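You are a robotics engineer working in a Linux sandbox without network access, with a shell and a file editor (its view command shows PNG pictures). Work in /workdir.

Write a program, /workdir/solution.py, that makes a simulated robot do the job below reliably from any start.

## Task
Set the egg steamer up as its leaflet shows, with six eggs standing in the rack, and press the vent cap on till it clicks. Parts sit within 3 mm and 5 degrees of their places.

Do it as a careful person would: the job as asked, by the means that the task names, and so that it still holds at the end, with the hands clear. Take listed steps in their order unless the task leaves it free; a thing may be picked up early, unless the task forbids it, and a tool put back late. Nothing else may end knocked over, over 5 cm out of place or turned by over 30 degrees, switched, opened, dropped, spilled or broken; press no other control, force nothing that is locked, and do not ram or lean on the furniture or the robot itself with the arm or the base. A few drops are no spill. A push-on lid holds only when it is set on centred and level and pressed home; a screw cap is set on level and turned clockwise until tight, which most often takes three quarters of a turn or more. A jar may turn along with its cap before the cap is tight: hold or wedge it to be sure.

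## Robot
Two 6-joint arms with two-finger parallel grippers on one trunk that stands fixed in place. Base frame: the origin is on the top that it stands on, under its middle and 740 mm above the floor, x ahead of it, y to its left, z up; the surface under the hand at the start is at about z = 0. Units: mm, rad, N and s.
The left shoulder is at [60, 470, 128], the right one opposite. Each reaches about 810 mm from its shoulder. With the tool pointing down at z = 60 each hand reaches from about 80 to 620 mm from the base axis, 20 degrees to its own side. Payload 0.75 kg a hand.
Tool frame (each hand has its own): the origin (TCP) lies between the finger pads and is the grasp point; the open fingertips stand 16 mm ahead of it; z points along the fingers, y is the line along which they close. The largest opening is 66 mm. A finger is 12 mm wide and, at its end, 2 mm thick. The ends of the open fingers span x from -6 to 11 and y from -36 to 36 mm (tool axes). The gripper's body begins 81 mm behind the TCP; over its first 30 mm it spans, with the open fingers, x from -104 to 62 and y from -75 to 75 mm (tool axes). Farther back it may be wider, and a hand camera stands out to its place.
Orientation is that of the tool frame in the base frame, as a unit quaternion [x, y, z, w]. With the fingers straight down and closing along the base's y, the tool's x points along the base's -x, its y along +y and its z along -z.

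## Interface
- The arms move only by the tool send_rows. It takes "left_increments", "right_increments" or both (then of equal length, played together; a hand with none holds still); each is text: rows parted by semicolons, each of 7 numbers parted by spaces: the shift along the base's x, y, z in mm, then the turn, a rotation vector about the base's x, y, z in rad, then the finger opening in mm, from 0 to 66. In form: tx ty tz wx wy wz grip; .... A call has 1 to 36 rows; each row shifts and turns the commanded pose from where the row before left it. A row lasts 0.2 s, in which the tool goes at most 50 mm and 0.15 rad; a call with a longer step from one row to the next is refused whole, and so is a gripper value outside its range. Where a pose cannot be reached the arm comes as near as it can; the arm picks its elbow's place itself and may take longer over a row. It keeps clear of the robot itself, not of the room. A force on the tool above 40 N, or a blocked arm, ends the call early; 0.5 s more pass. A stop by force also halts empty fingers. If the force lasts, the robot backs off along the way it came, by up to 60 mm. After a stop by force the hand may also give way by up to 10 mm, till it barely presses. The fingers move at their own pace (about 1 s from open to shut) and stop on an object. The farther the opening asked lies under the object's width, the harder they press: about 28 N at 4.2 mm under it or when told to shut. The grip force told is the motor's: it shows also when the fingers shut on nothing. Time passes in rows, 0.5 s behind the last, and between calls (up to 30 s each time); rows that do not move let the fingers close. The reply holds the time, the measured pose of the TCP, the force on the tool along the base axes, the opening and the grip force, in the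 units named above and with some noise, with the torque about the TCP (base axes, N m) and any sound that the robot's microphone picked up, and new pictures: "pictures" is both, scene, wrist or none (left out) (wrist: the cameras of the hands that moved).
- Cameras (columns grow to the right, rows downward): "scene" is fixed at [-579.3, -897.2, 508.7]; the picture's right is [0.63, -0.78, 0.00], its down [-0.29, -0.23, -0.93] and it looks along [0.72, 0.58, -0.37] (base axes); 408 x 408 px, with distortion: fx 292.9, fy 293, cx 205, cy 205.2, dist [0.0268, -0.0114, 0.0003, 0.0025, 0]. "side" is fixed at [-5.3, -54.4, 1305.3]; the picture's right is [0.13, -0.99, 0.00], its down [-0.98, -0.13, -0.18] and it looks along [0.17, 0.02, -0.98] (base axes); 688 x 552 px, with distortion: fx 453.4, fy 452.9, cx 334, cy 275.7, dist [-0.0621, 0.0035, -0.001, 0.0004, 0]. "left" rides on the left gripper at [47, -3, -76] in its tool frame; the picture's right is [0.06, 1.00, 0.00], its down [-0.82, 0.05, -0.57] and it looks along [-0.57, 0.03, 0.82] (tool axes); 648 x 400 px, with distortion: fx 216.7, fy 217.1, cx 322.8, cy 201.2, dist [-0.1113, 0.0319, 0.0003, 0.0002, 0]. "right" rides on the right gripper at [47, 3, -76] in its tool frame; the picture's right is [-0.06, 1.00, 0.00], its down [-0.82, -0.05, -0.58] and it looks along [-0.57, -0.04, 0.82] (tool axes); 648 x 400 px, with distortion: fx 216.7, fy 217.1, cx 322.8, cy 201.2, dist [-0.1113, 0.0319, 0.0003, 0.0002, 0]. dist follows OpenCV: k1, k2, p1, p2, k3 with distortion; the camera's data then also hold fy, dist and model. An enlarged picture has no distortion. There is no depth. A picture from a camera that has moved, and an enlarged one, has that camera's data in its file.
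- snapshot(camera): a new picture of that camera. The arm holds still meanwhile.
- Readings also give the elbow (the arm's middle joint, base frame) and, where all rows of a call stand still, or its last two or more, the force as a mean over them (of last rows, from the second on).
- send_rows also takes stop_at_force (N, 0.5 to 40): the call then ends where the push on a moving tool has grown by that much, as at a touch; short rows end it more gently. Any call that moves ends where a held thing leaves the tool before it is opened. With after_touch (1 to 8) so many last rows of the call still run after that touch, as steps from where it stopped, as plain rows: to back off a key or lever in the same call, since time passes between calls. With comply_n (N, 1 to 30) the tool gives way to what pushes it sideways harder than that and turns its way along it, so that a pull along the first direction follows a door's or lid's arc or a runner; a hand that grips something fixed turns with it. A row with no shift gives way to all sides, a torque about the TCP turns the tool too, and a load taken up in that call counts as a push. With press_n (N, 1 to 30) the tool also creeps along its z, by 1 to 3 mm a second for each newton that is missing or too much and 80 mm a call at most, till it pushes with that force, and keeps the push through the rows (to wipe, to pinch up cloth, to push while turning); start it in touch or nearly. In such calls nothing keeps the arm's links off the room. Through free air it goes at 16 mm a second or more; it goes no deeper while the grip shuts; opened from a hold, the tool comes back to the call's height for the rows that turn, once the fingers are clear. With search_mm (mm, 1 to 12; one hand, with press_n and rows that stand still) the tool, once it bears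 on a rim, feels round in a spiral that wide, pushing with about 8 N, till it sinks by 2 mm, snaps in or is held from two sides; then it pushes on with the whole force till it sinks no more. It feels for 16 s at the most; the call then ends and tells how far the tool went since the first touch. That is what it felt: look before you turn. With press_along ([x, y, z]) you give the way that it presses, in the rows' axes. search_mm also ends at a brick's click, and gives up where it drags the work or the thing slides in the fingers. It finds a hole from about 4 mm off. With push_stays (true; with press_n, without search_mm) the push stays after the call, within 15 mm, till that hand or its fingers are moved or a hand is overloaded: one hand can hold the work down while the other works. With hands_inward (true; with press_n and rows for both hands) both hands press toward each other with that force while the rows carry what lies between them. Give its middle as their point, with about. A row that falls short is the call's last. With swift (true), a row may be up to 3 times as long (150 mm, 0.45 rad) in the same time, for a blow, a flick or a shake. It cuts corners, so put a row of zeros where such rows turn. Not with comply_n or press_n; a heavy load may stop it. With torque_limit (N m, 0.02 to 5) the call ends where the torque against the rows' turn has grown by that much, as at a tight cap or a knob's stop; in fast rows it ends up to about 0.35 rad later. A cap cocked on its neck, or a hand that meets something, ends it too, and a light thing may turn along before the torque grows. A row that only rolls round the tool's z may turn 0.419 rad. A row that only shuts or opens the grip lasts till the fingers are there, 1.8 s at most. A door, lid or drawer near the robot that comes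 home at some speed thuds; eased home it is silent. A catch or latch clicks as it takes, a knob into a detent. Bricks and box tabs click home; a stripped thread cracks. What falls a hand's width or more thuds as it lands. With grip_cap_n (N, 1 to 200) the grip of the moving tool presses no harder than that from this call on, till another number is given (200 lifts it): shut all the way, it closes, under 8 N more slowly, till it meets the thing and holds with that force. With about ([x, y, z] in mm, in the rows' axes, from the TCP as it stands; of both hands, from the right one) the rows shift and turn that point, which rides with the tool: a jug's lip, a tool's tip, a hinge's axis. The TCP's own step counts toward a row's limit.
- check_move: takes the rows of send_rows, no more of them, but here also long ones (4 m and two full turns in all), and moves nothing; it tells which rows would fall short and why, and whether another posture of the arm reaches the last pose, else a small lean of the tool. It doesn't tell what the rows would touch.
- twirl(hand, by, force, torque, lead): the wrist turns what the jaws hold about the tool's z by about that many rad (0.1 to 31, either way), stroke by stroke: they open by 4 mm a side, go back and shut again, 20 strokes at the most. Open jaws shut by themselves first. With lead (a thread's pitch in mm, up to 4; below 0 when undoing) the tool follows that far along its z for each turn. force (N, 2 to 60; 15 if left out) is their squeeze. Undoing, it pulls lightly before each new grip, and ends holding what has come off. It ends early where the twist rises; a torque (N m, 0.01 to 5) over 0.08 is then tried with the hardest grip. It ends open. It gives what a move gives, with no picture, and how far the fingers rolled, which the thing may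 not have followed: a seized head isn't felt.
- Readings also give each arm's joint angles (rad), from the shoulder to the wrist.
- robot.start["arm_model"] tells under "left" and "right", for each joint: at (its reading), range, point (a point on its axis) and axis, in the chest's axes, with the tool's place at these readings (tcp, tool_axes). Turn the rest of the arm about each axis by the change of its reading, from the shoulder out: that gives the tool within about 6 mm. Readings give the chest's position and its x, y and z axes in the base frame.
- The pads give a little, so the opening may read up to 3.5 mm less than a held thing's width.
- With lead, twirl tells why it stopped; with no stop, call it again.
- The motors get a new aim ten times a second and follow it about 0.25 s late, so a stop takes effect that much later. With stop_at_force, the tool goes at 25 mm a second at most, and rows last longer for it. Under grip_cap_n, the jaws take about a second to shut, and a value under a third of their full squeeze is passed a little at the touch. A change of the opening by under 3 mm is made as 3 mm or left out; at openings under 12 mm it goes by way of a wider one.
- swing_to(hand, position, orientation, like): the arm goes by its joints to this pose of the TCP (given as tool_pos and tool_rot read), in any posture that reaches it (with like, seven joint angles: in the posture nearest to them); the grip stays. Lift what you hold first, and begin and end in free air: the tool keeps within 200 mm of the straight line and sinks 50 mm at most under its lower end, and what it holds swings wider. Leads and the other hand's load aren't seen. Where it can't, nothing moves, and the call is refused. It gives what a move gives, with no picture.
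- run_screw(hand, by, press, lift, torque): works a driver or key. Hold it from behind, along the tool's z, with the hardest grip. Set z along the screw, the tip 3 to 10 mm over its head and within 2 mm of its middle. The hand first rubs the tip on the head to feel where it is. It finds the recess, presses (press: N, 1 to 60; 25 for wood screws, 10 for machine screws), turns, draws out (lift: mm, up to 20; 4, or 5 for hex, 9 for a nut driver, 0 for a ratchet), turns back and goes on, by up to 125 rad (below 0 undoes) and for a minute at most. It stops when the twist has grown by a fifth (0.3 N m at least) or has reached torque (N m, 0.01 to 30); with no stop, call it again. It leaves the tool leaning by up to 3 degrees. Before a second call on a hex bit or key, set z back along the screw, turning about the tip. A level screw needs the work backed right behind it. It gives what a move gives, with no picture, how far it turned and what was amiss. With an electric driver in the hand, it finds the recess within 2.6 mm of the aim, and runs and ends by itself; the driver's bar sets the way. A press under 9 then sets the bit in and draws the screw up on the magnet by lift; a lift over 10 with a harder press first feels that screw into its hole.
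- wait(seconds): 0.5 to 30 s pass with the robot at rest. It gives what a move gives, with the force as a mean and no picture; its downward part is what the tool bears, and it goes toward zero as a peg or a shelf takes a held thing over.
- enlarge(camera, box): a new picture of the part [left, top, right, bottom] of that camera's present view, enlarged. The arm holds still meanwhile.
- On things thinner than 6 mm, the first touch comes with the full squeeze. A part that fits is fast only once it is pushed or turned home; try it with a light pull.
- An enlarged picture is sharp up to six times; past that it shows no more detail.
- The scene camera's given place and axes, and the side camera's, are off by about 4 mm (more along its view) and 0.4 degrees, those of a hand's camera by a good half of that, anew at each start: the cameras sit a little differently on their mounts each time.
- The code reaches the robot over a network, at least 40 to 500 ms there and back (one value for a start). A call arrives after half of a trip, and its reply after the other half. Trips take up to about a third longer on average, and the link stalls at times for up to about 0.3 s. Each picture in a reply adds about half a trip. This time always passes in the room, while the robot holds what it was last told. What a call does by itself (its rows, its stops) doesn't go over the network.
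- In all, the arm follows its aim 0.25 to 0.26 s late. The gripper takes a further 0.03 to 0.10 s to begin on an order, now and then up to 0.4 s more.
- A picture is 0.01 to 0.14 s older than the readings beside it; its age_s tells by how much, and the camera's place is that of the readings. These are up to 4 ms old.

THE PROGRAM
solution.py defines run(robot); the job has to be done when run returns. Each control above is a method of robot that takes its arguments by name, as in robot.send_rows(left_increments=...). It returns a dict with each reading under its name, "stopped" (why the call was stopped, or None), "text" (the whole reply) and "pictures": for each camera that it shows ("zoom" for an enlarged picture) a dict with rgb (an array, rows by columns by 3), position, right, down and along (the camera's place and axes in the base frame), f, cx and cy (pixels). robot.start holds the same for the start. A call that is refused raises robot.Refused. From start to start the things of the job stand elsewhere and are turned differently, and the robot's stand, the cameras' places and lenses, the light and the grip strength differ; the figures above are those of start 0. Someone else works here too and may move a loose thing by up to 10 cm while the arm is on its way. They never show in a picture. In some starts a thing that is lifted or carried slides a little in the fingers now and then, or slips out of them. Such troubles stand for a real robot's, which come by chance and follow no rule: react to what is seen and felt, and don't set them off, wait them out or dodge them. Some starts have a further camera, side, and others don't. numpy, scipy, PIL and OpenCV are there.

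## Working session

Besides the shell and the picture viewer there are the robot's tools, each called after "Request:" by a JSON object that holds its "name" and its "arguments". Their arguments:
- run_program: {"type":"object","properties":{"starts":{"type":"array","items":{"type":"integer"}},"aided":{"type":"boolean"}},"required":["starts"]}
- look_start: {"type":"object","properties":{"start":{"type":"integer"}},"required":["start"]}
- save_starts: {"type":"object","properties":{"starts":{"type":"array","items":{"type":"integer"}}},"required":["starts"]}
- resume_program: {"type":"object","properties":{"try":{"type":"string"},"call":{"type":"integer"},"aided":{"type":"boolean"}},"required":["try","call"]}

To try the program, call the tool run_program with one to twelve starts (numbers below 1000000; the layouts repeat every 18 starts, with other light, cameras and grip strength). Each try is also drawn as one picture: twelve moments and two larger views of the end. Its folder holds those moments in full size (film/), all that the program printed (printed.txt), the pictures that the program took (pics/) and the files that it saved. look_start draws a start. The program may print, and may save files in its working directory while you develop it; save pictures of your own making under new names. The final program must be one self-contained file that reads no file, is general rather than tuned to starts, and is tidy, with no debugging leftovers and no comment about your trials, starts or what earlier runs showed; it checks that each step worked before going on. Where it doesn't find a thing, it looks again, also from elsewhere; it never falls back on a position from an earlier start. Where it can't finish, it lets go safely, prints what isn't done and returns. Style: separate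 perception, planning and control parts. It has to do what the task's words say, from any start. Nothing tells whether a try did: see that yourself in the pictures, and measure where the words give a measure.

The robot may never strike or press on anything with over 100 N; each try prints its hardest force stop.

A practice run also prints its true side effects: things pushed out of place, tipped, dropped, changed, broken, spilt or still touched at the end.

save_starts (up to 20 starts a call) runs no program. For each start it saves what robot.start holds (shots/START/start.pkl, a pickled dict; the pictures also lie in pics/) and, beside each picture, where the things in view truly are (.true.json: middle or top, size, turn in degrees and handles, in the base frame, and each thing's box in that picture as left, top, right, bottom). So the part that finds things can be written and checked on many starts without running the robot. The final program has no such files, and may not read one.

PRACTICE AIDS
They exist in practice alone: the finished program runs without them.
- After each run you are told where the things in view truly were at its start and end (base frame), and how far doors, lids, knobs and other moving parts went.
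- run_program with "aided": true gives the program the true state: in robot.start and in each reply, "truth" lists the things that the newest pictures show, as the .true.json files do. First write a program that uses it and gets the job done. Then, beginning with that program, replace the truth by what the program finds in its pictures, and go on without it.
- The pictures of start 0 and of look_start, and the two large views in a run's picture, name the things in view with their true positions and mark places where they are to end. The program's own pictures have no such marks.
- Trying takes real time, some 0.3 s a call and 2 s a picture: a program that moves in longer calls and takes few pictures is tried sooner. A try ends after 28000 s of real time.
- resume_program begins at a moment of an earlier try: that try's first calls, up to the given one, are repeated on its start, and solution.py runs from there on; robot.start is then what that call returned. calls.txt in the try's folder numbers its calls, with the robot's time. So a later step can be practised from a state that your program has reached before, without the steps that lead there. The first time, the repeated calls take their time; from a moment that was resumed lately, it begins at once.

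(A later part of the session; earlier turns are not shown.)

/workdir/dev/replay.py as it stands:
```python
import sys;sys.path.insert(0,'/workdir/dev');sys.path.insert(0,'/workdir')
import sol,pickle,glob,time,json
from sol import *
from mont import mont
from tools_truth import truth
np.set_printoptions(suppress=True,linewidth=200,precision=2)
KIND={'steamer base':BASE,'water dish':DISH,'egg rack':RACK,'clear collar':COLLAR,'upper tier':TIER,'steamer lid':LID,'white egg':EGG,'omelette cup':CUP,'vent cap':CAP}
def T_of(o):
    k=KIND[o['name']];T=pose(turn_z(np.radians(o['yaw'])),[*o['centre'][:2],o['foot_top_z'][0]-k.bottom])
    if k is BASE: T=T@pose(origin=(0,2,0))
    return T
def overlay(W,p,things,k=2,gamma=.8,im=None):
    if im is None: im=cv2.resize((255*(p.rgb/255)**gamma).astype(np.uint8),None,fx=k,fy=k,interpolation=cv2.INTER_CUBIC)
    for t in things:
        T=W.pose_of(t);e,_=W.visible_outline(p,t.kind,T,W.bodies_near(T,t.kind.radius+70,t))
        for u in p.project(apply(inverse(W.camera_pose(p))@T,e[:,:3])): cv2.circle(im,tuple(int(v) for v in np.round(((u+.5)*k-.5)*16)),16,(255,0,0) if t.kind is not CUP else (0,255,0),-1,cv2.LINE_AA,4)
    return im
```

```bash
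cd /workdir && cat src/30_eyes.py src/40_planning.py
```

```text
# =============================================================================
# Perception: looking for parts and at them
# =============================================================================

class Clutter:
    def around(self, points):
        return np.zeros(len(points))


class Eyes:
    GOOD_SCORE = 0.45

    def __init__(self, robot, world, hands):
        self.robot, self.world, self.hands = robot, world, hands
        self.clutter = Clutter()
        self.lenses = {name: Picture(name, data) for name, data in robot.start["pictures"].items()}

    def shoot(self, camera, points):
        """A picture of the part of a camera's view that holds the points; None if none show."""
        lens = self.lenses[camera]
        local = apply(inverse(self.world.camera_pose(lens)), points)
        pixels = lens.project(local[local[:, 2] > 20])
        if not lens.shows(local).any():
            return None
        low, high = np.maximum(pixels.min(0) - 25, 0), np.minimum(pixels.max(0) + 25, lens.size)
        if ((high - low) / lens.size).max() > 0.8:
            reply = self.robot.snapshot(camera=camera)
            data = reply["pictures"][camera]
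        else:
            reply = self.robot.enlarge(camera=camera, box=[int(v) for v in (*low, *high)])
            data = reply["pictures"]["zoom"]
        for name, hand in self.hands.items():
            if name + "_tool_pos" in reply:
                hand.read(reply)
        return Picture(camera, data)

    def update(self, picture, thing):
        fit = self.world.measure(picture, thing)
        good = fit is not None and fit.score > self.GOOD_SCORE
        if good:
            self.world.accept(picture, thing, fit)
        return good

    def take_bearings(self, hand, things):
        """Place a hand's camera, however wrongly it is read, by things of known pose."""
        picture = self.shoot(hand.name, np.vstack([apply(t.local, t.kind.skin) for t in things]))
        self.world.sight_fingers(picture)
        fit = self.world.sight_landmarks(picture, things)
        print("      bearings", fit.score, fit.twist[:3], np.degrees(fit.twist[3:]))
        for thing in things:
            if self.world.visible_outline(picture, thing.kind, thing.local, [])[1] > 0.5:
                self.update(picture, thing)

    def look(self, hand, things):
        """Measure things with a hand's camera. Tells for each whether it was found."""
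        points = np.vstack([apply(self.world.pose_of(thing), thing.kind.skin) for thing in things])
        picture = self.shoot(hand.name, points)
        return [picture is not None and self.update(picture, thing) for thing in things]


# =============================================================================
# Planning
# =============================================================================

DOWN = turn_y(np.pi)
EIGHTHS = tuple(np.arange(24) * np.pi / 12)
HALVES = (0.0, np.pi)
QUARTERS = (np.pi / 2, -np.pi / 2)


@dataclass
class Grip:
    """How one kind of part is held."""
    holds: list         # (frame between the pads, which close along its y; cost of that hold)
    depth: float        # how far the fingertips reach past that frame
    width: float        # of the part there
    approach: float     # opening on the way down to the part
    release: float      # opening when letting go
    force: float
    pitches: tuple = (0, 0.15, 0.3, 0.45, 0.6)
    drop: float = 0.0   # let go this far above a seat that has no room for the fingers


def wall_holds(offset, z, slant):
    """Holds on the walls, best in the middle of a long one."""
    holds = []
    for quarter, (along, cost) in itertools.product(range(4), ((0, 0), (-12, 6), (12, 6))):
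        short = quarter % 2
        wall_frame = pose(turn_z(quarter * np.pi / 2)) @ pose(
            turn((-slant, 0, 0)), (along, STACK_CORE[1 - short] + offset, z))
        holds += [(wall_frame @ pose(turn_z(yaw)), cost + 8 * short) for yaw in HALVES]
    return holds


def centre_holds(z, yaws):
    return [(pose(turn_z(yaw), z * UP), 0) for yaw in yaws]


GRIPS = {
    DISH: Grip(wall_holds(18.5, 15, 0.24), 4, 2.5, 14, 13, 200, drop=16.5),
    RACK: Grip(centre_holds(22, HALVES), 8, 5, 36, 24, 200),
    EGG: Grip(centre_holds(0, EIGHTHS), 8, 43, 60, 51, 12, (0, 0.2, 0.4, 0.6, 0.8)),
    COLLAR: Grip(wall_holds(31.5, 45, 0.0), 8, 4, 28, 16, 200),
    TIER: Grip(centre_holds(24, QUARTERS), 8, 5, 36, 24, 200),
    CUP: Grip(centre_holds(20, EIGHTHS), 6, 56, 66, 64, 12),
    LID: Grip(centre_holds(46, EIGHTHS), 5, 32, 54, 48, 200),
    CAP: Grip(centre_holds(9, EIGHTHS), 5, 30, 52, 44, 200),
}


def grasps(kind):
    """Every tool pose, in the part's frame, from which the part can be held, with its cost."""
    grip = GRIPS[kind]
    tool = pose(origin=grip.depth * UP - FINGERTIP)
    pitches = sorted({sign * pitch for pitch in grip.pitches for sign in (-1, 1)})
    for (hold, cost), pitch in itertools.product(grip.holds, pitches):
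        yield hold @ pose(turn_y(pitch) @ DOWN) @ tool, cost


@dataclass
class Seat:
    """A place for a part: `local` on the thing `support`, or on the table without one."""
    support: Thing
    local: np.ndarray

    def turned(self, yaw):
        return Seat(self.support, self.local @ pose(turn_z(yaw)))

    def pose(self):
        return self.support.local @ self.local if self.support else self.local


@dataclass
class Plan:
    hand: str
    grasp: np.ndarray       # the tool's pose in the part's frame
    seat: Seat
    cost: float


class Planner:
    """Chooses grasps and paths from the present estimate of the world."""

    CRUISE = 115.0          # loose things on the table are lower than this
    PICK_RISE, PLACE_RISE = 40.0, 70.0      # straight way needed above a grasp and a seat
    MAST = Kind("mast", [Solid([(-9, 0), (52, 0), (52, 45), (32, 60), (32, 400), (-9, 400)])])
    ARM_FOOT = Kind("arm foot", [Solid([(-9, 0), (112, 0), (112, 14), (72, 14), (72, 170),
                                        (-9, 170)])])
    LEAFLET_FOOT, LEAFLET_SLOPE = 535.0, 0.6    # leaflets lean at the back of the table

    def __init__(self, world, clutter):
        self.world, self.clutter = world, clutter
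        self.fixtures = [(self.MAST, pose())] + [
            (self.ARM_FOOT, pose(origin=arm.linkage.shoulder * (1, 1, 0)))
            for arm in world.arms.values()]

    def bodies(self, but=None):
        return self.fixtures + [(thing.kind, thing.local) for thing in self.world.things
                                if thing is not but and not thing.holder]

    @staticmethod
    def clearance(points, bodies):
        """Least distance of points from the bodies, up to 20 mm."""
        least = 20.0
        for kind, frame in bodies:
            local = apply(inverse(frame), points)
            near = ((np.hypot(local[:, 0], local[:, 1]) < kind.radius + least)
                    & (local[:, 2] < kind.top + least))
            if near.any():
                least = min(least, kind.clearance(local[near]).min())
        return least

    def posture_cost(self, hand, tool, rise):
        """Cost of working at a tool pose; infinite if it or the way above is out of reach."""
        arm = self.world.arms[hand]
        tilt = np.pi - lean(tool)
        if tilt > 0.9:
            return np.inf
        q = arm.solve(tool)
        if arm.linkage.margin(q) < 0.06:
            return np.inf
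        if arm.linkage.margin(arm.solve(shifted(tool, rise * UP))) < 0.03:
            return np.inf
        return (8 * tilt + 10 * tilt ** 2 + 0.05 * q[5] ** 2 + 0.5 * q[3] ** 2
                + 6 * max(0, 0.6 - arm.linkage.margin(q)) ** 2)

    def crowding_cost(self, tool, opening, bodies):
        """Cost of what lies round the hand at a pose; infinite if it would touch."""
        points = apply(tool, hand_skin(opening))
        gap = self.clearance(np.vstack([points, points + 12 * UP, points + 30 * UP]), bodies)
        if gap < 0.5 or points[:, 2].min() < 1:
            return np.inf
        leaflet = (points[:, 0] - self.LEAFLET_FOOT - self.LEAFLET_SLOPE * points[:, 2]).max()
        return (20 / (gap + 2) + 0.05 * max(0, leaflet + 15)
                + 4 * self.clutter.around(points[points[:, 2] < 60]).max(initial=0))

    def transfer(self, thing, seats, hands):
        """The cheapest way to put a thing on one of the seats, or None."""
        kind, grip = thing.kind, GRIPS[thing.kind]
        bodies = self.bodies(thing)
        picks = []
        for hand, (grasp, cost) in itertools.product(hands, grasps(kind)):
            tool = thing.local @ grasp
            if abs(tool[2, 1]) < 0.3:
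                picks.append((cost + self.posture_cost(hand, tool, self.PICK_RISE), hand, grasp))
        best, places = None, {}
        for cost, hand, grasp in sorted(picks, key=lambda pick: pick[0]):
            if not cost < (best.cost if best else np.inf):
                break
            cost += self.crowding_cost(thing.local @ grasp, grip.approach, bodies)
            if not np.isfinite(cost):
                continue
            plan = self.placing(kind, hand, grasp, seats, bodies, places)
            if plan and (best is None or cost + plan.cost < best.cost):
                best = Plan(hand, grasp, plan.seat, cost + plan.cost)
        return best

    def placing(self, kind, hand, grasp, seats, bodies, known):
        """The cheapest seat for a part held with this grasp; `known` keeps costs found before."""
        best = None
        for seat, yaw in itertools.product(seats, EIGHTHS if kind.round else HALVES):
            seat = seat.turned(yaw)
            tool = shifted(seat.pose() @ grasp, GRIPS[kind].drop * UP)
            key = (hand, *np.round(tool[:3].ravel(), 2))
            if key not in known:
                known[key] = self.posture_cost(hand, tool, self.PLACE_RISE)
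                if np.isfinite(known[key]):
                    known[key] += self.crowding_cost(tool, GRIPS[kind].release, bodies)
            if known[key] < (best.cost if best else np.inf):
                best = Plan(hand, grasp, seat, known[key])
        return best

    def raised(self, hand, tool, rise):
        """The pose above a tool pose, drawn in toward the shoulder if it is out of reach."""
        arm = self.world.arms[hand]
        inward = unit((arm.linkage.shoulder - tool[:3, 3]) * (1, 1, 0))
        for drawn in range(0, 250, 5):
            above = shifted(tool, rise * UP + drawn * inward)
            if arm.solve(above)[2] > 0.25:
                break
        return above

    def route(self, hand, goal, held=None):
        """Tool poses that lead to a goal over everything in the way."""
        arm = self.world.arms[hand]
        skin = hand_skin(66)
        if held:
            skin = np.vstack([skin, apply(held.local, held.kind.skin)])
        start, bodies = arm.tool(), self.bodies()[len(self.fixtures):]
        ends_low = [apply(end, skin)[:, 2].min() for end in (start, goal)]
        way = twist_between(start, goal)
        short = np.hypot(*way[:2]) + 120 * np.linalg.norm(way[3:]) < 45
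        for height in np.arange(min(ends_low) if short else self.CRUISE, 260, 15):
            ends = [self.raised(hand, end, height - low) if height > low + 1 else end
                    for end, low in zip((start, goal), ends_low)]
            between = np.linspace(arm.solve(ends[0]), arm.solve(ends[1]), 3 if short else 20)
            swept = np.vstack([apply(arm.tool(q), skin) for q in between])
            if self.clearance(swept, bodies) > (4 if short else 19):
                break
        rise = min(ends[0][2, 3] - start[2, 3], self.PICK_RISE)
        drop = min(ends[1][2, 3] - goal[2, 3], self.PICK_RISE)
        return [self.raised(hand, start, rise), ends[0], ends[1], self.raised(hand, goal, drop),
                goal]

    def viewpoint(self, hand, point, height, yaw=0.0, tilt=0.0):
        """A tool pose from which the hand's camera has a point in clear view."""
        shoulder = self.world.arms[hand].linkage.shoulder
        x, y = point[:2] - shoulder[:2]
        rotation = turn_z(np.arctan2(y, x) + yaw) @ turn_y(-tilt) @ DOWN
        sight = rotation @ (-0.15, 0, 1)
        eye = point - sight * (height - point[2]) / -sight[2]
        return self.raised(hand, pose(rotation, eye - rotation @ (47, 0, -76)), 0)

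    def parking(self, hand):
        """A pose out to the side, from which the arm hides little of the table."""
        shoulder = self.world.arms[hand].linkage.shoulder
        out = turn_z(np.sign(shoulder[1]) * 1.6)
        return pose(out @ DOWN, shoulder * (1, 1, 0) + out @ (320, 0, 230))
```

```bash
cd /workdir && cat src/50_control.py src/60_job.py dev/hook.py dev/aided.py dev/show.py
```

```text
# =============================================================================
# Control
# =============================================================================

class Mishap(Exception):
    """A step went wrong in a way that another try may mend."""


class Hand:
    """Moves one arm by joint angles, making up for the friction in its joints.

    A joint stays put until its command has crossed a dead band, so each aim lies
    half that band beyond the goal; `bias` is what else parts command and reading.
    """

    def __init__(self, robot, world, name):
        self.robot, self.world, self.name = robot, world, name
        self.arm = world.arms[name]
        self.linkage = self.arm.linkage
        self.command, self.bias = self.arm.q.copy(), np.zeros(6)
        self.opening, self.reply = 66.0, robot.start

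    def read(self, reply):
        self.reply = reply
        reading = pose(Rotation.from_quat(reply[self.name + "_tool_rot"]).as_matrix(),
                       reply[self.name + "_tool_pos"])
        self.world.arm_moved(self.name, self.linkage.solve(reading))
        self.arm.opening = reply[self.name + "_width"]

    @staticmethod
    def dead_band(q):
        """Half the dead band of each joint; the shoulder's grows with its load."""
        load = abs(np.sin(q[1]) + 0.7 * np.sin(q[1] + q[2]))
        return 1e-3 * np.array([2.0, 6.0 + 6.0 * load, 6.0, 3.0, 3.0, 2.5])

    def send(self, commands, **options):
        """Play one row for each joint command. Returns why it was stopped, or None."""
        poses = [self.linkage.tool(q) for q in [self.command] + list(commands)]
        rows = [" ".join("%.5f" % value for value in (*twist_between(a, b), self.opening))
                for a, b in zip(poses, poses[1:])]
        for first in range(0, len(rows), 36):
            rows_text = {self.name + "_increments": ";".join(rows[first:first + 36])}
            self.read(self.robot.send_rows(**rows_text, **options))
            if self.reply["stopped"]:
                self.command, self.bias = self.arm.q.copy(), np.zeros(6)
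                return self.reply["stopped"]
        self.command = np.array(commands[-1])
        return None

    def _paced(self, commands, pace):
        """Rows along a path of joint commands, easing in and out; pace in mm a row."""
        corners = [self.command] + list(commands)
        path = np.vstack([np.linspace(a, b, 12, endpoint=False)
                          for a, b in zip(corners, corners[1:])] + corners[-1:])
        poses = [self.linkage.tool(q) for q in path]
        steps = np.array([twist_between(a, b) for a, b in zip(poses, poses[1:])])
        sizes = np.maximum(np.linalg.norm(steps[:, :3], axis=1) / pace,
                           np.linalg.norm(steps[:, 3:], axis=1) / min(0.13, pace / 200))
        along = np.r_[0, np.cumsum(sizes + 1e-9)]
        if along[-1] < 0.4:
            return path[-1:]
        speeds = np.r_[0.4, np.ones(int(np.ceil(max(0, along[-1] - 1.1)))), 0.55, 0.15]
        marks = np.cumsum(speeds) / speeds.sum() * along[-1]
        return np.transpose([np.interp(marks, along, joint) for joint in path.T])

    def follow(self, tools, pace=40.0, **options):
        """Go through true tool poses. Returns why the move was stopped, or None."""
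        last, aims, sense = self.arm.q, [], np.zeros(6)
        for tool in tools:
            q = self.arm.solve(tool)
            moving = np.abs(q - last) > 0.0008
            sense = np.where(moving, np.sign(q - last), sense)
            aims.append(np.where(sense != 0, q + self.bias + sense * self.dead_band(q),
                                 self.command))
            last = np.where(moving, q, last)
        stopped = self.send(self._paced(aims, pace), **options)
        if not stopped:
            slack = self.command - self.arm.q - sense * self.dead_band(self.arm.q)
            self.bias = np.where(sense != 0, slack, self.bias)
        return stopped

    def straight(self, goal, pace=15.0, **options):
        """Go to a true tool pose along a straight line."""
        start = self.arm.tool()
        way = twist_between(start, goal)
        shares = np.linspace(0, 1, 2 + int(np.linalg.norm(way[:3]) / 20))[1:]
        return self.follow([nudged(start, share * way) for share in shares], pace, **options)

    def settle(self, goal, across, up, tries=3, **options):
        """Go to a pose and correct until within `across` and `up`. Returns the error left."""
        for _ in range(tries):
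            if self.straight(goal, **options):
                raise Mishap("the %s hand was stopped: %s" % (self.name, self.reply["stopped"]))
            error = twist_between(goal, self.arm.tool())
            if (np.hypot(*error[:2]) < across and abs(error[2]) < up
                    and np.linalg.norm(error[3:]) < across / 80):
                break
        return error

    def set_fingers(self, opening, force=200):
        self.opening = opening
        return self.send([self.command], grip_cap_n=force)


# =============================================================================
# The job
# =============================================================================

class GiveUp(Exception):
    """The job cannot be finished."""


SEAT_HEIGHTS = {DISH: 20.3, RACK: 43.5, EGG: 15.6, COLLAR: 43.5, TIER: 55.0, CUP: 2.0,
                LID: 8.0, CAP: 54.0}


class Job:
    def __init__(self, robot):
        self.robot = robot
        self.world = World(robot.start)
        self.hands = {name: Hand(robot, self.world, name) for name in self.world.arms}
        self.eyes = Eyes(robot, self.world, self.hands)
        self.planner = Planner(self.world, self.eyes.clutter)
        self.working, self.calibrated = None, set()

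    # ---- moving about

    def travel(self, hand, goal, held=None):
        stopped = hand.follow(self.planner.route(hand.name, goal, held), 30 if held else 44)
        if stopped:
            raise Mishap("the %s hand was stopped: %s" % (hand.name, stopped))

    def park(self, hand):
        hand.opening = 66.0
        self.travel(hand, self.planner.parking(hand.name))

    def take_turn(self, name):
        """Only one hand is over the table at a time."""
        if self.working and self.working.name != name:
            self.park(self.working)
        self.working = self.hands[name]
        if name not in self.calibrated:
            self.calibrate(self.working)
            self.calibrated.add(name)
        return self.working

    def calibrate(self, hand):
        """Learn an arm's errors by looking at the large parts from several postures."""
        side = np.sign(hand.linkage.shoulder[1])
        large = [thing for thing in self.world.things if thing.kind.radius > 60]
        middle = np.mean([thing.local[:3, 3] for thing in large], 0) + (0, 130 * side, 0)
        for height, yaw, tilt in ((340, 0.0, 0.35), (300, 1.1 * side, 0.1), (290, -0.9 * side, 0.2)):
            self.travel(hand, self.planner.viewpoint(hand.name, middle, height, yaw, tilt))
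            self.eyes.take_bearings(hand, large)

    # ---- picking and placing

    def pick(self, thing, plan):
        hand, grip = self.take_turn(plan.hand), GRIPS[thing.kind]
        hand.opening = 66.0
        self.travel(hand, self.planner.raised(hand.name, thing.local @ plan.grasp, 70))
        self.world.loosen(thing, spread(1, 0.1, 0.001, 0.01))
        if not self.eyes.look(hand, [thing])[0]:
            raise Mishap("lost sight of the " + thing.kind.name)
        hand.set_fingers(grip.approach)
        hand.settle(shifted(thing.local @ plan.grasp, 26 * UP), 2.5, 5, tries=2)
        self.eyes.look(hand, [thing])
        hand.settle(thing.local @ plan.grasp, 1.2, 1.2)
        hand.set_fingers(0, grip.force)
        tool = hand.arm.tool()
        local = inverse(tool) @ thing.local
        pivot = lever(FINGERTIP - grip.depth * UP, local[:3, 3])
        doubt = np.diag(np.square([1.5, 2, 1.5, 0.06, 0.03, 0.03]))
        self.world.restart(thing, local, pivot @ doubt @ pivot.T, hand.name)
        hand.straight(shifted(tool, 35 * UP), 10)
        self.eyes.look(hand, [thing])
        return hand

    def place(self, hand, thing, seat):
        kind, grip = thing.kind, GRIPS[thing.kind]

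        def goal(height):
            return shifted(seat.pose() @ inverse(thing.local), height * UP)

        drop = grip.drop
        self.travel(hand, goal(68), thing)
        for height in (68, drop + 14):
            if height < 68:
                hand.settle(goal(height), 2, 3, tries=2)
            pivot = lever(FINGERTIP - grip.depth * UP, thing.local[:3, 3])
            self.world.loosen(thing, pivot @ spread(0.5, 0.5, 0.01, 0.005) @ pivot.T)
            self.eyes.look(hand, [thing] + ([seat.support] if seat.support else []))
        hand.settle(goal(drop + 6), 0.7, 2.5, tries=4)
        error = hand.settle(goal(drop), 1.0, 1.0, tries=3, pace=6)
        print("   placed", kind.name, error[:3].round(1), hand.reply[hand.name + "_contact_force"])
        hand.set_fingers(grip.release)
        self.world.restart(thing, seat.pose(), spread(2, 2, 0.03, 0.02))
        tool = hand.arm.tool()
        hand.straight(shifted(tool, 25 * UP), 10)
        hand.opening = 66.0
        hand.straight(self.planner.raised(hand.name, tool, 70), 25)
        self.eyes.look(hand, [thing] + ([seat.support] if seat.support else []))
        error = twist_between(seat.pose(), thing.local)
        print("   seated", kind.name, error[:3].round(1), np.degrees(error[3:]).round(1))
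        thing.seated = True

    def install(self, kind, support, spots=((0, 0),)):
        for spot in spots:
            seat = Seat(support, pose(origin=(*spot, SEAT_HEIGHTS[kind])))
            loose = [thing for thing in self.world.all_of(kind) if not thing.seated]
            thing = min(loose, key=lambda thing: distance(thing.local, seat.pose()))
            plan = self.planner.transfer(thing, [seat], list(self.hands))
            print(kind.name, plan.hand, round(plan.cost, 1), round(self.robot_time()))
            hand = self.pick(thing, plan)
            self.place(hand, thing, plan.seat)
        return thing

    def robot_time(self):
        return max(hand.reply["t"] for hand in self.hands.values())

    def work(self):
        for hand in self.hands.values():
            self.world.sight_fingers(Picture(hand.name, self.robot.start["pictures"][hand.name]))
            self.park(hand)
        self.eyes.survey()
        base = self.world.all_of(BASE)[0]
        self.install(DISH, base)
        rack = self.install(RACK, base)
        self.install(EGG, rack, RACK_HOLES)
        collar = self.install(COLLAR, base)
        tier = self.install(TIER, collar)
        self.install(CUP, tier, TIER_HOLES)
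        lid = self.install(LID, tier)
        self.install(CAP, lid)
        self.park(self.working)


def run(robot):
    Job(robot).work()


# ---------------- DEV HOOK (not part of the final program) ----------------
import pickle, time, sys, traceback
np.set_printoptions(suppress=True, linewidth=200, precision=1)
_KIND={'steamer base':BASE,'water dish':DISH,'egg rack':RACK,'clear collar':COLLAR,'upper tier':TIER,'steamer lid':LID,'white egg':EGG,'omelette cup':CUP,'vent cap':CAP}
import builtins
_DEV=open('dev.txt','w')
def print(*a,**k):
    builtins.print(*a,file=_DEV,flush=True)
    if not str(a[0]).startswith('  '): builtins.print(*a)
_LOG=[];_MOV=[];_VERB=True
def _T_of(o):
    k=_KIND[o['name']];T=pose(turn_z(np.radians(o['yaw'])),[*o['centre'][:2],o['foot_top_z'][0]-k.bottom])
    return T@pose(origin=(0,2,0)) if k is BASE else T
_upd=Eyes.update;_meas=World.measure
def _measure(W,p,t):
    S=W.doubt_in(p,t);T0=W.pose_of(t);f=_meas(W,p,t)
    if not hasattr(p,'n'): p.n=len({id(l['pic']) for l in _LOG});p.data=dict(rgb=cv2.imencode('.png',p.rgb)[1],f=p.focal[0],fy=p.focal[1],cx=p.centre[0],cy=p.centre[1],dist=p.lens,right=p.given[:3,0],down=p.given[:3,1],along=p.given[:3,2],position=p.given[:3,3])
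    a=W.arms.get(p.camera)
    _LOG.append(dict(n=p.n,pic=p.data,cam=p.camera,camT=W.camera_pose(p),tool=a and a.tool(),q=a and a.q,opening=a and a.opening,kind=t.kind.name,T0=T0,S=S,held=t.holder,seated=t.seated,
        T=nudged(T0,f.twist) if f else None,score=f and f.score,seen=f and f.seen,bodies=[(k.name,T) for k,T in W.bodies_near(T0,t.kind.radius+70,t)]))
    if _VERB: print('      #%d %s %s%s'%(p.n,p.camera,t.kind.name,' held' if t.holder else ''),'none' if f is None else 'sc %.2f seen %.2f %s %s'%(f.score,f.seen,f.twist[:3],np.degrees(f.twist[3:])))
    return f
World.measure=_measure
_follow=Hand.follow
def _fol(h,tools,*a,**k):
    q0,c0=h.arm.q.copy(),h.command.copy();r=_follow(h,tools,*a,**k)
    _MOV.append(dict(h=h.name,q0=q0,c0=c0,goal=h.arm.solve(tools[-1]),q=h.arm.q.copy(),c=h.command.copy(),err=twist_between(tools[-1],h.arm.tool()),way=twist_between(h.arm.tool(q0),tools[-1]),F=h.reply[h.name+'_contact_force'],t=h.reply['t'],stop=r))
    if r: print('   STOP',r,h.reply['text'][:400])
    return r
Hand.follow=_fol
_sf=Hand.set_fingers
def _setf(h,*a,**k):
    r=_sf(h,*a,**k)
    if _VERB: print('      fingers',a,h.arm.opening,h.reply[h.name+'_grasp_force'],r,h.reply.get('sound',''))
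    return r
Hand.set_fingers=_setf
_run=run
def run(robot):
    t0=time.process_time()
    try: _run(robot)
    except Exception: print(traceback.format_exc()[-700:])
    pickle.dump(_LOG,open('fits.pkl','wb'));pickle.dump(_MOV,open('moves.pkl','wb'));print('cpu %.0f'%(time.process_time()-t0))
def _survey(E):
    r=E.robot.snapshot(camera='side')
    for o in r['truth']:
        if o['name'] in _KIND:
            k=_KIND[o['name']];E.world.add(k,_T_of(o),spread(4,.5,.002,.02))
    for y in(-450,-50,330):
        p=E.shoot('side',np.array([(x,y+d,0) for x in(50,600) for d in(-270,270)]))
        for t in E.world.things:
            if abs(t.local[1,3]-y)<200: E.update(p,t)
Eyes.survey=_survey
"""show.py run n1 n2 ... : overlays of logged fits (red = fitted, blue = prior if -p)"""
import sys;sys.path.insert(0,'/workdir/dev')
from replay import *
KN={k.name:k for k in KIND.values()}
class Fake(World):
    def __init__(s,l):
        s.l=l;s.things=[]
        class A:
            opening=l['opening']
            def camera(a): return l['camT']
            def tool(a): return l['tool']
        s.arms={l['cam']:A()} if l['tool'] is not None else {}
    def camera_pose(s,p): return s.l['camT']
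def pic(l):
    d=dict(l['pic']);d['rgb']=cv2.imdecode(d['rgb'],1);return Picture(l['cam'],d)
def edges(l,p,T):
    return Fake(l).visible_outline(p,KN[l['kind']],T,[(KN[k],B) for k,B in l['bodies']])
def refit(l,p=None):
    p=p or pic(l);return EdgeFitter(p,l['camT']).fit(lambda at:edges(l,p,at),l['T0'],l['S']+EdgeFitter.FLOOR)
def draw(im,l,p,T,col,k=2):
    e,_=edges(l,p,T)
    for u in p.project(apply(inverse(l['camT'])@T,e[:,:3])): cv2.circle(im,tuple(int(v) for v in np.round(((u+.5)*k-.5)*16)),20,col,-1,cv2.LINE_AA,4)
def load(run):
    d=sorted(glob.glob(f'/workdir/runs/{run}*'))[0];return pickle.load(open(d+'/fits.pkl','rb'))
if __name__=='__main__':
    L=load(sys.argv[1]);ims=[];lab=[]
    for n in [int(a) for a in sys.argv[2:] if a[0]!='-']:
        ls=[l for l in L if l['n']==n];p=pic(ls[0]);im=cv2.resize((255*(p.rgb/255)**.85).astype(np.uint8),None,fx=2,fy=2,interpolation=cv2.INTER_CUBIC);t='#%d '%n
        for l,c in zip(ls,[(255,0,0),(0,200,0),(255,0,255),(0,200,200)]*9):
            if '-p' in sys.argv: draw(im,l,p,l['T0'],(0,0,255))
            if '-r' in sys.argv:
                f=refit(l,p);l['T']=f and nudged(l['T0'],f.twist);l['score']=f and f.score
            if l['T'] is not None:
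                if '-n' not in sys.argv: draw(im,l,p,l['T'],c)
                t+='%s %.2f '%(l['kind'],l['score'])
        ims.append(im);lab.append(t)
    c=2 if len(ims)<=6 else 3
    mont(ims,'/workdir/tmp/m0.png',c,1900//c,int(1900//c*.62),labels=lab)
```

```bash
cd /workdir && ls runs/012_start3 runs/012_start3/film | head -50 && tail -5 runs/012_start3/calls.txt | cut -c1-400 && cat runs/012_start3/dev.txt | cut -c1-150 | sed -n 1,400p | tail -150
```

```text
runs/012_start3:
calls.txt
dev.txt
film
film.png
fits.pkl
moves.pkl
pics
printed.txt
solution.py

runs/012_start3/film:
00_0s.png
01_31s.png
02_54s.png
03_94s.png
04_117s.png
05_147s.png
06_189s.png
07_236s.png
08_295s.png
09_412s.png
10_513s.png
11_615s.png
357 604.1 s send_rows
358 605.7 s send_rows
359 607.3 s send_rows
360 607.6 s enlarge
361 614.6 s send_rows
      fingers (0, 12) 42.1 9.9 None 
      #38 left egg held sc 0.86 seen 0.69 [ 0.1  0.7 -0.1] [ 0.7  0.3 -0. ]
      #39 left egg held sc 0.80 seen 0.69 [-0.   0.  -0.1] [-0.2  0.2  0. ]
      #39 left egg rack sc 0.31 seen 0.32 [-0.1  0.1  1.4] [-0.1  0.3  0. ]
      #40 left egg held sc 0.81 seen 0.69 [-0.1 -0.   0. ] [ 0.1 -0.3  0. ]
      #40 left egg rack sc 0.46 seen 0.24 [0.8 0.2 2. ] [0.2 0.6 0. ]
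   placed egg [ 1.4 -0.3  0.8] [0.7, -1.1, -5.5]
      fingers (51,) 51.1 0.1 None 
      #41 left egg sc 0.65 seen 1.00 [ 0.6  0.1 -3.4] [-1.3 -0.   0. ]
      #41 left egg rack sc 0.43 seen 0.44 [0.2 0.  0.7] [-0.1 -0.  -0.1]
   seated egg [ 0.5  0.1 -3.2] [-1.3 -0.   0. ]
egg left 4.4 265
      #42 left egg sc 0.98 seen 1.00 [-0.2  0.4  0.4] [ 0. -0. -0.]
      fingers (60,) 60.1 0.1 None 
      #43 left egg sc 0.96 seen 1.00 [-0.3  0.2 -0. ] [-0. -0.  0.]
      fingers (0, 12) 42.1 10.0 None 
      #44 left egg held sc 0.91 seen 0.70 [ 0.6 -0.7 -0.4] [-0.1  0.4 -0. ]
      #45 left egg held sc 0.85 seen 0.70 [-0.  -0.  -0.1] [ 0.1  0.  -0. ]
      #45 left egg rack sc 0.16 seen 0.22 [1.  0.1 0.8] [ 0.1 -0.3 -0. ]
      #46 left egg held sc 0.90 seen 0.70 [-0.1 -0.  -0.1] [ 0.   0.2 -0. ]
      #46 left egg rack sc 0.31 seen 0.16 [-0.7 -0.6  0.5] [-0.1  0.  -0.1]
   placed egg [ 0.1 -0.3  0.7] [0.6, -1.8, 3.3]
      fingers (51,) 51.1 0.0 None 
      #47 left egg sc 0.54 seen 1.00 [-2.1  0.8 -3.1] [-0.6 -0.7 -0. ]
      #47 left egg rack sc 0.30 seen 0.33 [ 0.4 -1.4  1. ] [-0.3 -0.1  0. ]
   seated egg [-2.   0.7 -2.8] [-0.6 -0.7 -0. ]
egg left 8.9 300
      #48 left egg sc 0.92 seen 1.00 [-0.2  0.2 -0.1] [-0.  0. -0.]
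      fingers (60,) 60.1 0.2 None 
      #49 left egg sc 0.86 seen 1.00 [ 0.1 -0.  -0.6] [-0.  0. -0.]
      fingers (0, 12) 42.1 9.7 None 
      #50 left egg held sc 0.79 seen 0.73 [ 0.1  0.8 -0.3] [-0.8  0.9 -0.1]
      #51 left egg held sc 0.75 seen 0.73 [-0. -0. -0.] [0.4 0.2 0. ]
      #51 left egg rack sc 0.35 seen 0.23 [ 0.3 -1.6  0.7] [-0.2  0.  -0.1]
      #52 left egg held sc 0.87 seen 0.74 [-0.1 -0.  -0.1] [ 0.3  0.3 -0. ]
      #52 left egg rack sc 0.50 seen 0.14 [ 1.  -0.8  1.3] [ 0.1 -0.1 -0.1]
   placed egg [-0.3 -0.  -1. ] [7.1, -16.8, -0.5]
      fingers (51,) 51.1 0.1 None 
      #53 left egg sc 0.73 seen 0.76 [ -1.   -0.2 -10.8] [-0.3 -1.2 -0. ]
      #53 left egg rack sc 0.57 seen 0.19 [ 0.  -1.9  0.1] [-0.4 -0.1 -0. ]
   seated egg [ -1.    1.5 -10.6] [-0.2 -1.1 -0. ]
clear collar right 2.7 345
      bearings 0.6261721920014716 [-0.5 -1.9 -2.6] [-0.3 -0.2  0.1]
      #54 right steamer base sc 0.69 seen 0.37 [ 0.1 -0.   0.2] [ 0.1  0.1 -0.1]
      #54 right water dish none
      #54 right egg rack sc 0.40 seen 0.33 [-1.3 -0.9  0.4] [ 0.1 -0.5 -0.1]
      #54 right clear collar sc 0.73 seen 0.68 [-0.1 -0.   0.2] [ 0.  -0.  -0.1]
      #54 right upper tier sc 0.87 seen 1.00 [0.3 0.6 0.4] [-0.1 -0.1  0. ]
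      #54 right lid sc 0.62 seen 0.87 [ 0.2 -0.3 -0.2] [ 0.1 -0.1 -0. ]
      bearings 0.6315597176518816 [ 0.2 -1.9 -0.3] [-0.2  0.2 -0.3]
      #55 right clear collar sc 0.81 seen 0.59 [-0.3 -0.1  0.5] [ 0.   0.1 -0.1]
      #55 right upper tier sc 0.85 seen 0.92 [-0.1 -0.5  0.1] [-0.1  0.  -0.1]
      #55 right lid sc 0.56 seen 0.79 [ 0.2 -0.2  0. ] [ 0.  -0.1 -0.1]
      bearings 0.5015401908984597 [0.9 0.9 0.5] [ 0.2 -0.   0. ]
      #56 right steamer base sc 0.77 seen 0.49 [0.6 0.3 0.6] [ 0.1 -0.  -0. ]
      #56 right water dish none
      #56 right egg rack sc 0.45 seen 0.47 [ 0.3 -1.1 -1. ] [-0.1  0.1 -0. ]
      #56 right clear collar sc 0.69 seen 0.66 [ 0.5 -0.4  0.4] [-0.   0.2  0.1]
      #56 right upper tier sc 0.76 seen 0.78 [-0.6  1.2 -0.4] [-0.1  0.   0. ]
      #56 right lid sc 0.55 seen 0.54 [-0.   0.1  0. ] [-0. -0.  0.]
      #57 right clear collar sc 0.70 seen 0.58 [ 0.  -1.2  0.3] [-0.2 -0.1  0. ]
      fingers (28,) 28.1 0.1 None 
      #58 right clear collar sc 0.73 seen 0.42 [0.1 0.1 0.1] [ 0. -0. -0.]
      fingers (0, 200) 2.7 32.6 None 
      #59 right clear collar held sc 0.72 seen 0.21 [-0.5  0.6 -2.2] [0.8 1.4 0.1]
      #60 right clear collar held sc 0.78 seen 0.21 [ 0.  -0.2 -0. ] [ 0.1 -0.1 -0.1]
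      #60 right steamer base sc 0.59 seen 0.23 [ 0.6 -0.3  1.4] [-0.  0. -0.]
      #61 right clear collar held sc 0.79 seen 0.20 [-0.  -0.3 -0.2] [-0.1  0.   0. ]
      #61 right steamer base sc 0.63 seen 0.14 [ 0.9 -0.2  0.1] [ 0.   0.1 -0. ]
   placed clear collar [-1.1 -0.2 -2. ] [-9.2, -14.4, -3.4]
      fingers (16,) 16.4 0.2 None 
      #62 right clear collar sc 0.75 seen 0.59 [ 1.7  0.3 -4. ] [ 0.1 -2.4 -0.4]
      #62 right steamer base sc 0.56 seen 0.33 [-0.9  1.1 -0.2] [ 0.1  0.2 -0.1]
   seated clear collar [ 2.2 -0.7 -3.5] [-0.  -2.6 -0.3]
upper tier right 2.3 407
      #63 right upper tier sc 0.82 seen 0.88 [0.  0.7 1.4] [ 0.  -0.1  0. ]
      fingers (36,) 36.3 0.0 None 
      #64 right upper tier sc 0.80 seen 0.63 [-0.1  0.1  0.3] [-0.1  0.1  0. ]
      fingers (0, 200) 5.1 32.8 None 
      #65 right upper tier held sc 0.75 seen 0.48 [-0.2  2.3 -0.6] [-0.2  0.1 -0.2]
      #66 right upper tier held sc 0.67 seen 0.48 [ 0.2  0.2 -0. ] [0.1 0.1 0.1]
      #66 right clear collar sc 0.73 seen 0.27 [-1.8 -1.  -0.6] [-0.1  0.8  0.1]
      #67 right upper tier held sc 0.66 seen 0.48 [0.1 0.1 0.1] [ 0.  -0.1 -0.1]
      #67 right clear collar none
   placed upper tier [0.4 0.2 2.8] [3.3, 6.5, 15.4]
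      fingers (24,) 24.2 0.1 None 
      #68 right upper tier sc 0.69 seen 0.80 [-0.3  0.1  1.9] [-0.8  2.2  0.2]
      #68 right clear collar none
   seated upper tier [-0.2  0.2  1.8] [-0.8  2.1  0.1]
omelette cup right 6.6 447
      #69 right omelette cup sc 0.95 seen 1.00 [ 0.4 -0.1  1.1] [-0.  0.  0.]
      fingers (66,) 65.5 0.2 None 
      #70 right omelette cup sc 0.95 seen 1.00 [-0.4 -0.6 -0.2] [ 0. -0.  0.]
      fingers (0, 12) 45.6 7.8 None 
      #71 right omelette cup held sc 0.45 seen 0.72 [ 3.   0.6 -3.2] [-1.6 -0.1 -0. ]
      #72 right omelette cup held sc 0.44 seen 0.70 [ 0.4 -4.2 -1.6] [ 1.1 -1.2 -0.1]
      #72 right upper tier sc 0.73 seen 0.52 [-1.6 -0.4  0.5] [ 0.1 -0.1  0.3]
      #73 right omelette cup held sc 0.42 seen 0.72 [-2.1 -1.1 -1.9] [ 1.1 -0.8 -0.1]
      #73 right upper tier sc 0.74 seen 0.47 [-0.3  0.3  0.6] [ 0.  -0.   0.1]
   placed omelette cup [-0.3  0.9  1.2] [-0.2, 1.0, 7.2]
      fingers (64,) 64.0 0.0 None 
      #74 right omelette cup sc 0.92 seen 1.00 [-0.4  1.   1.8] [ 0.4 -0.  -0. ]
      #74 right upper tier sc 0.70 seen 0.74 [0.1 0.6 0.1] [ 0.1 -0.   0.1]
   seated omelette cup [-0.4  0.4  1.6] [ 0.4 -0.  -0.1]
omelette cup right 3.0 491
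      #75 right omelette cup sc 0.92 seen 1.00 [0.1 0.1 0.4] [ 0. -0. -0.]
      fingers (66,) 64.0 0.0 None 
      #76 right omelette cup sc 0.92 seen 1.00 [-0.5 -0.1 -0.2] [0. 0. 0.]
      fingers (0, 12) 46.8 7.3 None 
      #77 right omelette cup held sc 0.40 seen 0.71 [ 0.1  5.4 -0.1] [ 1.1 -1.4 -0. ]
      #78 right omelette cup held sc 0.40 seen 0.69 [-1.2  3.2 -2.2] [-3.  -1.3  0. ]
      #78 right upper tier sc 0.72 seen 0.50 [0.2 0.9 0.7] [ 0.4 -0.   0. ]
      #79 right omelette cup held sc 0.36 seen 0.70 [ 3.1 -1.3  0.5] [ 1.6  0.5 -0. ]
      #79 right upper tier sc 0.70 seen 0.45 [-0.1  0.   0. ] [0.1 0.1 0.1]
   placed omelette cup [-0.8 -0.5  0.6] [-5.6, -9.9, -0.3]
      fingers (64,) 64.0 0.1 None 
      #80 right omelette cup sc 0.90 seen 1.00 [-0.6  0.2  1. ] [ 0.2 -0.1 -0. ]
      #80 right upper tier sc 0.71 seen 0.54 [0.1 0.3 0.1] [ 0.2  0.1 -0. ]
   seated omelette cup [-0.7 -0.1  0.9] [ 0.  -0.1  0. ]
lid right 8.6 531
      #81 right lid sc 0.52 seen 0.74 [-0.9  0.  -1.9] [-0.2  0.3  0.1]
      fingers (54,) 53.8 0.0 None 
      #82 right lid sc 0.54 seen 0.68 [-0.7  0.8 -0.1] [-0.   0.1  0.1]
      fingers (0, 200) 32.4 32.6 None 
      #83 right lid held sc 0.47 seen 0.48 [-0.  -0.1 -0.4] [ 0.3  0.1 -0. ]
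      #84 right lid held sc 0.48 seen 0.48 [0.1 0.  0. ] [ 0.1 -0.1  0. ]
      #84 right upper tier sc 0.54 seen 0.39 [0.6 0.7 0.4] [ 0.1 -0.  -0. ]
      #85 right lid held sc 0.50 seen 0.49 [0.1 0.1 0.1] [ 0.1 -0.2  0. ]
      #85 right upper tier sc 0.47 seen 0.40 [-0.2  0.3  0.5] [0.1 0.1 0. ]
   placed lid [0.6 0.9 1.3] [-1.7, -6.1, 0.3]
      fingers (48,) 48.4 0.0 None 
      #86 right lid sc 0.59 seen 0.74 [0.7 1.5 1.2] [ 0.4 -0.1 -0. ]
      #86 right upper tier sc 0.30 seen 0.54 [0.1 0.5 0.2] [ 0.1  0.  -0. ]
   seated lid [0.6 1.4 1.1] [ 0.4 -0.1 -0. ]
vent cap right 6.0 569
      #87 right vent cap sc 0.71 seen 0.78 [ 0.4 -0.7 -1.3] [ 0.1 -0.   0. ]
      fingers (52,) 51.9 0.0 None 
      #88 right vent cap sc 0.69 seen 0.78 [ 0.7  0.1 -1.3] [0.1 0.  0. ]
      fingers (0, 200) 28.9 33.1 None 
      #89 right vent cap held sc 0.77 seen 0.42 [ 2.5  0.5 -2.2] [ 0.4 -0.5 -0.1]
      #90 right vent cap held sc 0.73 seen 0.42 [ 0.2  0.1 -0.2] [ 0.2 -0.1  0. ]
      #90 right lid sc 0.61 seen 0.58 [0.6 0.6 0.1] [ 0.  -0.1  0. ]
      #91 right vent cap held sc 0.88 seen 0.42 [-0.1 -0.1  0.1] [0.1 0.1 0. ]
      #91 right lid sc 0.49 seen 0.55 [0.  0.  0.3] [ 0.  -0.1 -0. ]
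   placed vent cap [-0.5 -0.  -0.3] [6.6, 12.5, 3.2]
      fingers (44,) 44.1 0.0 None 
      #92 right vent cap sc 0.91 seen 0.58 [-0.4 -0.2 -2.9] [-0.2  1.   0. ]
      #92 right lid sc 0.54 seen 0.68 [-0.9 -0.7 -0.1] [-0.   0.1 -0. ]
   seated vent cap [ 0.4  0.4 -2.6] [-0.2  0.9  0. ]
cpu 43
```

```bash
cd /workdir && ls runs/012_start3/pics | head -12; cat dev/replay.py; cat dev/mont.py tools_truth.py; ls shots/0 shots/0/pics; python3 dev/show.py 012 0 1 2
```

```text
000_left.json
000_left.png
000_right.json
000_right.png
000_scene.json
000_scene.png
000_side.json
000_side.png
005_side.json
005_side.png
006_zoom.json
006_zoom.png
import sys;sys.path.insert(0,'/workdir/dev');sys.path.insert(0,'/workdir')
import sol,pickle,glob,time,json
from sol import *
from mont import mont
from tools_truth import truth
np.set_printoptions(suppress=True,linewidth=200,precision=2)
KIND={'steamer base':BASE,'water dish':DISH,'egg rack':RACK,'clear collar':COLLAR,'upper tier':TIER,'steamer lid':LID,'white egg':EGG,'omelette cup':CUP,'vent cap':CAP}
def T_of(o):
    k=KIND[o['name']];T=pose(turn_z(np.radians(o['yaw'])),[*o['centre'][:2],o['foot_top_z'][0]-k.bottom])
    if k is BASE: T=T@pose(origin=(0,2,0))
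    return T
def overlay(W,p,things,k=2,gamma=.8,im=None):
    if im is None: im=cv2.resize((255*(p.rgb/255)**gamma).astype(np.uint8),None,fx=k,fy=k,interpolation=cv2.INTER_CUBIC)
    for t in things:
        T=W.pose_of(t);e,_=W.visible_outline(p,t.kind,T,W.bodies_near(T,t.kind.radius+70,t))
        for u in p.project(apply(inverse(W.camera_pose(p))@T,e[:,:3])): cv2.circle(im,tuple(int(v) for v in np.round(((u+.5)*k-.5)*16)),16,(255,0,0) if t.kind is not CUP else (0,255,0),-1,cv2.LINE_AA,4)
    return im
import cv2,numpy as np
def mont(ims,path,cols=3,w=460,h=400,rgb=True,labels=None):
    out=[]
    for i,im in enumerate(ims):
        s=min(w/im.shape[1],h/im.shape[0]); x=cv2.resize(im,None,fx=s,fy=s,interpolation=cv2.INTER_AREA if s<1 else cv2.INTER_CUBIC)
        if x.ndim==2: x=np.dstack([x]*3)
        c=np.zeros((h,w,3),np.uint8); c[:x.shape[0],:x.shape[1]]=x[:h,:w,::-1] if rgb else x[:h,:w]
        if labels: cv2.putText(c,str(labels[i]),(4,16),0,.55,(0,0,0),3);cv2.putText(c,str(labels[i]),(4,16),0,.55,(0,255,255),1)
        out.append(c)
    while len(out)%cols: out.append(np.zeros((h,w,3),np.uint8))
    cv2.imwrite(path,np.vstack([np.hstack(out[i:i+cols]) for i in range(0,len(out),cols)]))
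import json,glob,pickle,numpy as np
def truth(s):
    out=[]
    for f in sorted(glob.glob(f'shots/{s}/pics/*.true.json')):
        d=json.load(open(f))
        for o in (d if isinstance(d,list) else d.get('things',d)):
            key=(o['name'],tuple(o['centre']))
            if key not in [(p['name'],tuple(p['centre'])) for p in out]: out.append(o)
    return out
if __name__=='__main__':
    print(open('shots/0/pics/000_left.true.json').read()[:1000])
    for s in range(18):
        st=pickle.load(open(f'shots/{s}/start.pkl','rb'))
        print('---',s,list(st['pictures']),st['left_tool_pos'],st['right_tool_pos'],st['chest position'])
        for o in sorted(truth(s),key=lambda o:o['name']):
            print('  ',o['name'],[int(v) for v in o['centre']],[int(v) for v in o['size']],int(o['yaw']),o['tilt'] or '',end=';')
        print()
shots/0:
pics
start.pkl

shots/0/pics:
000_left.json
000_left.png
000_left.true.json
000_right.json
000_right.png
000_right.true.json
000_scene.json
000_scene.png
000_scene.true.json
000_side.json
000_side.png
000_side.true.json
```

View /workdir/tmp/m0.png

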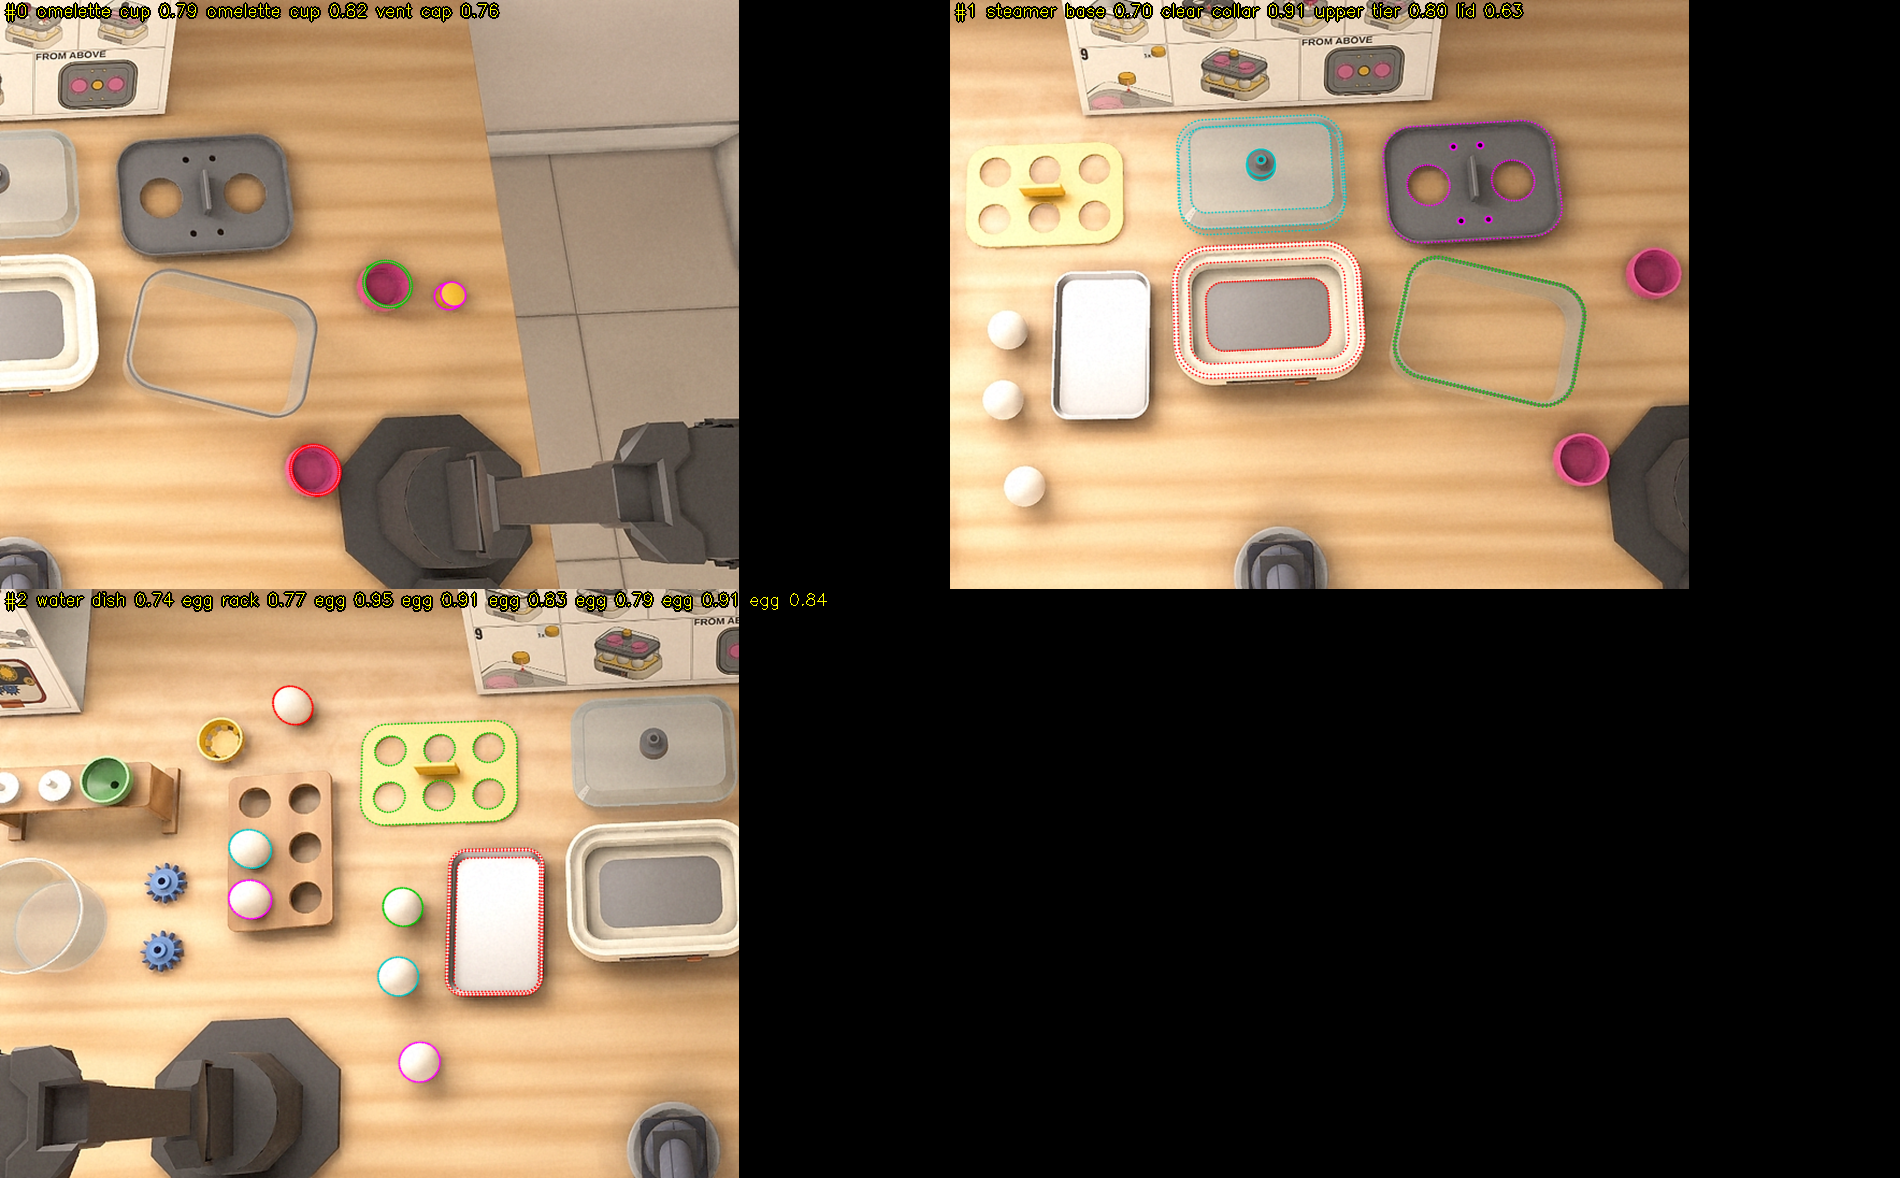

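```bash
cd /workdir && python3 dev/show.py 012 71 73 62 68 86 92
```

```text
(no output)
```

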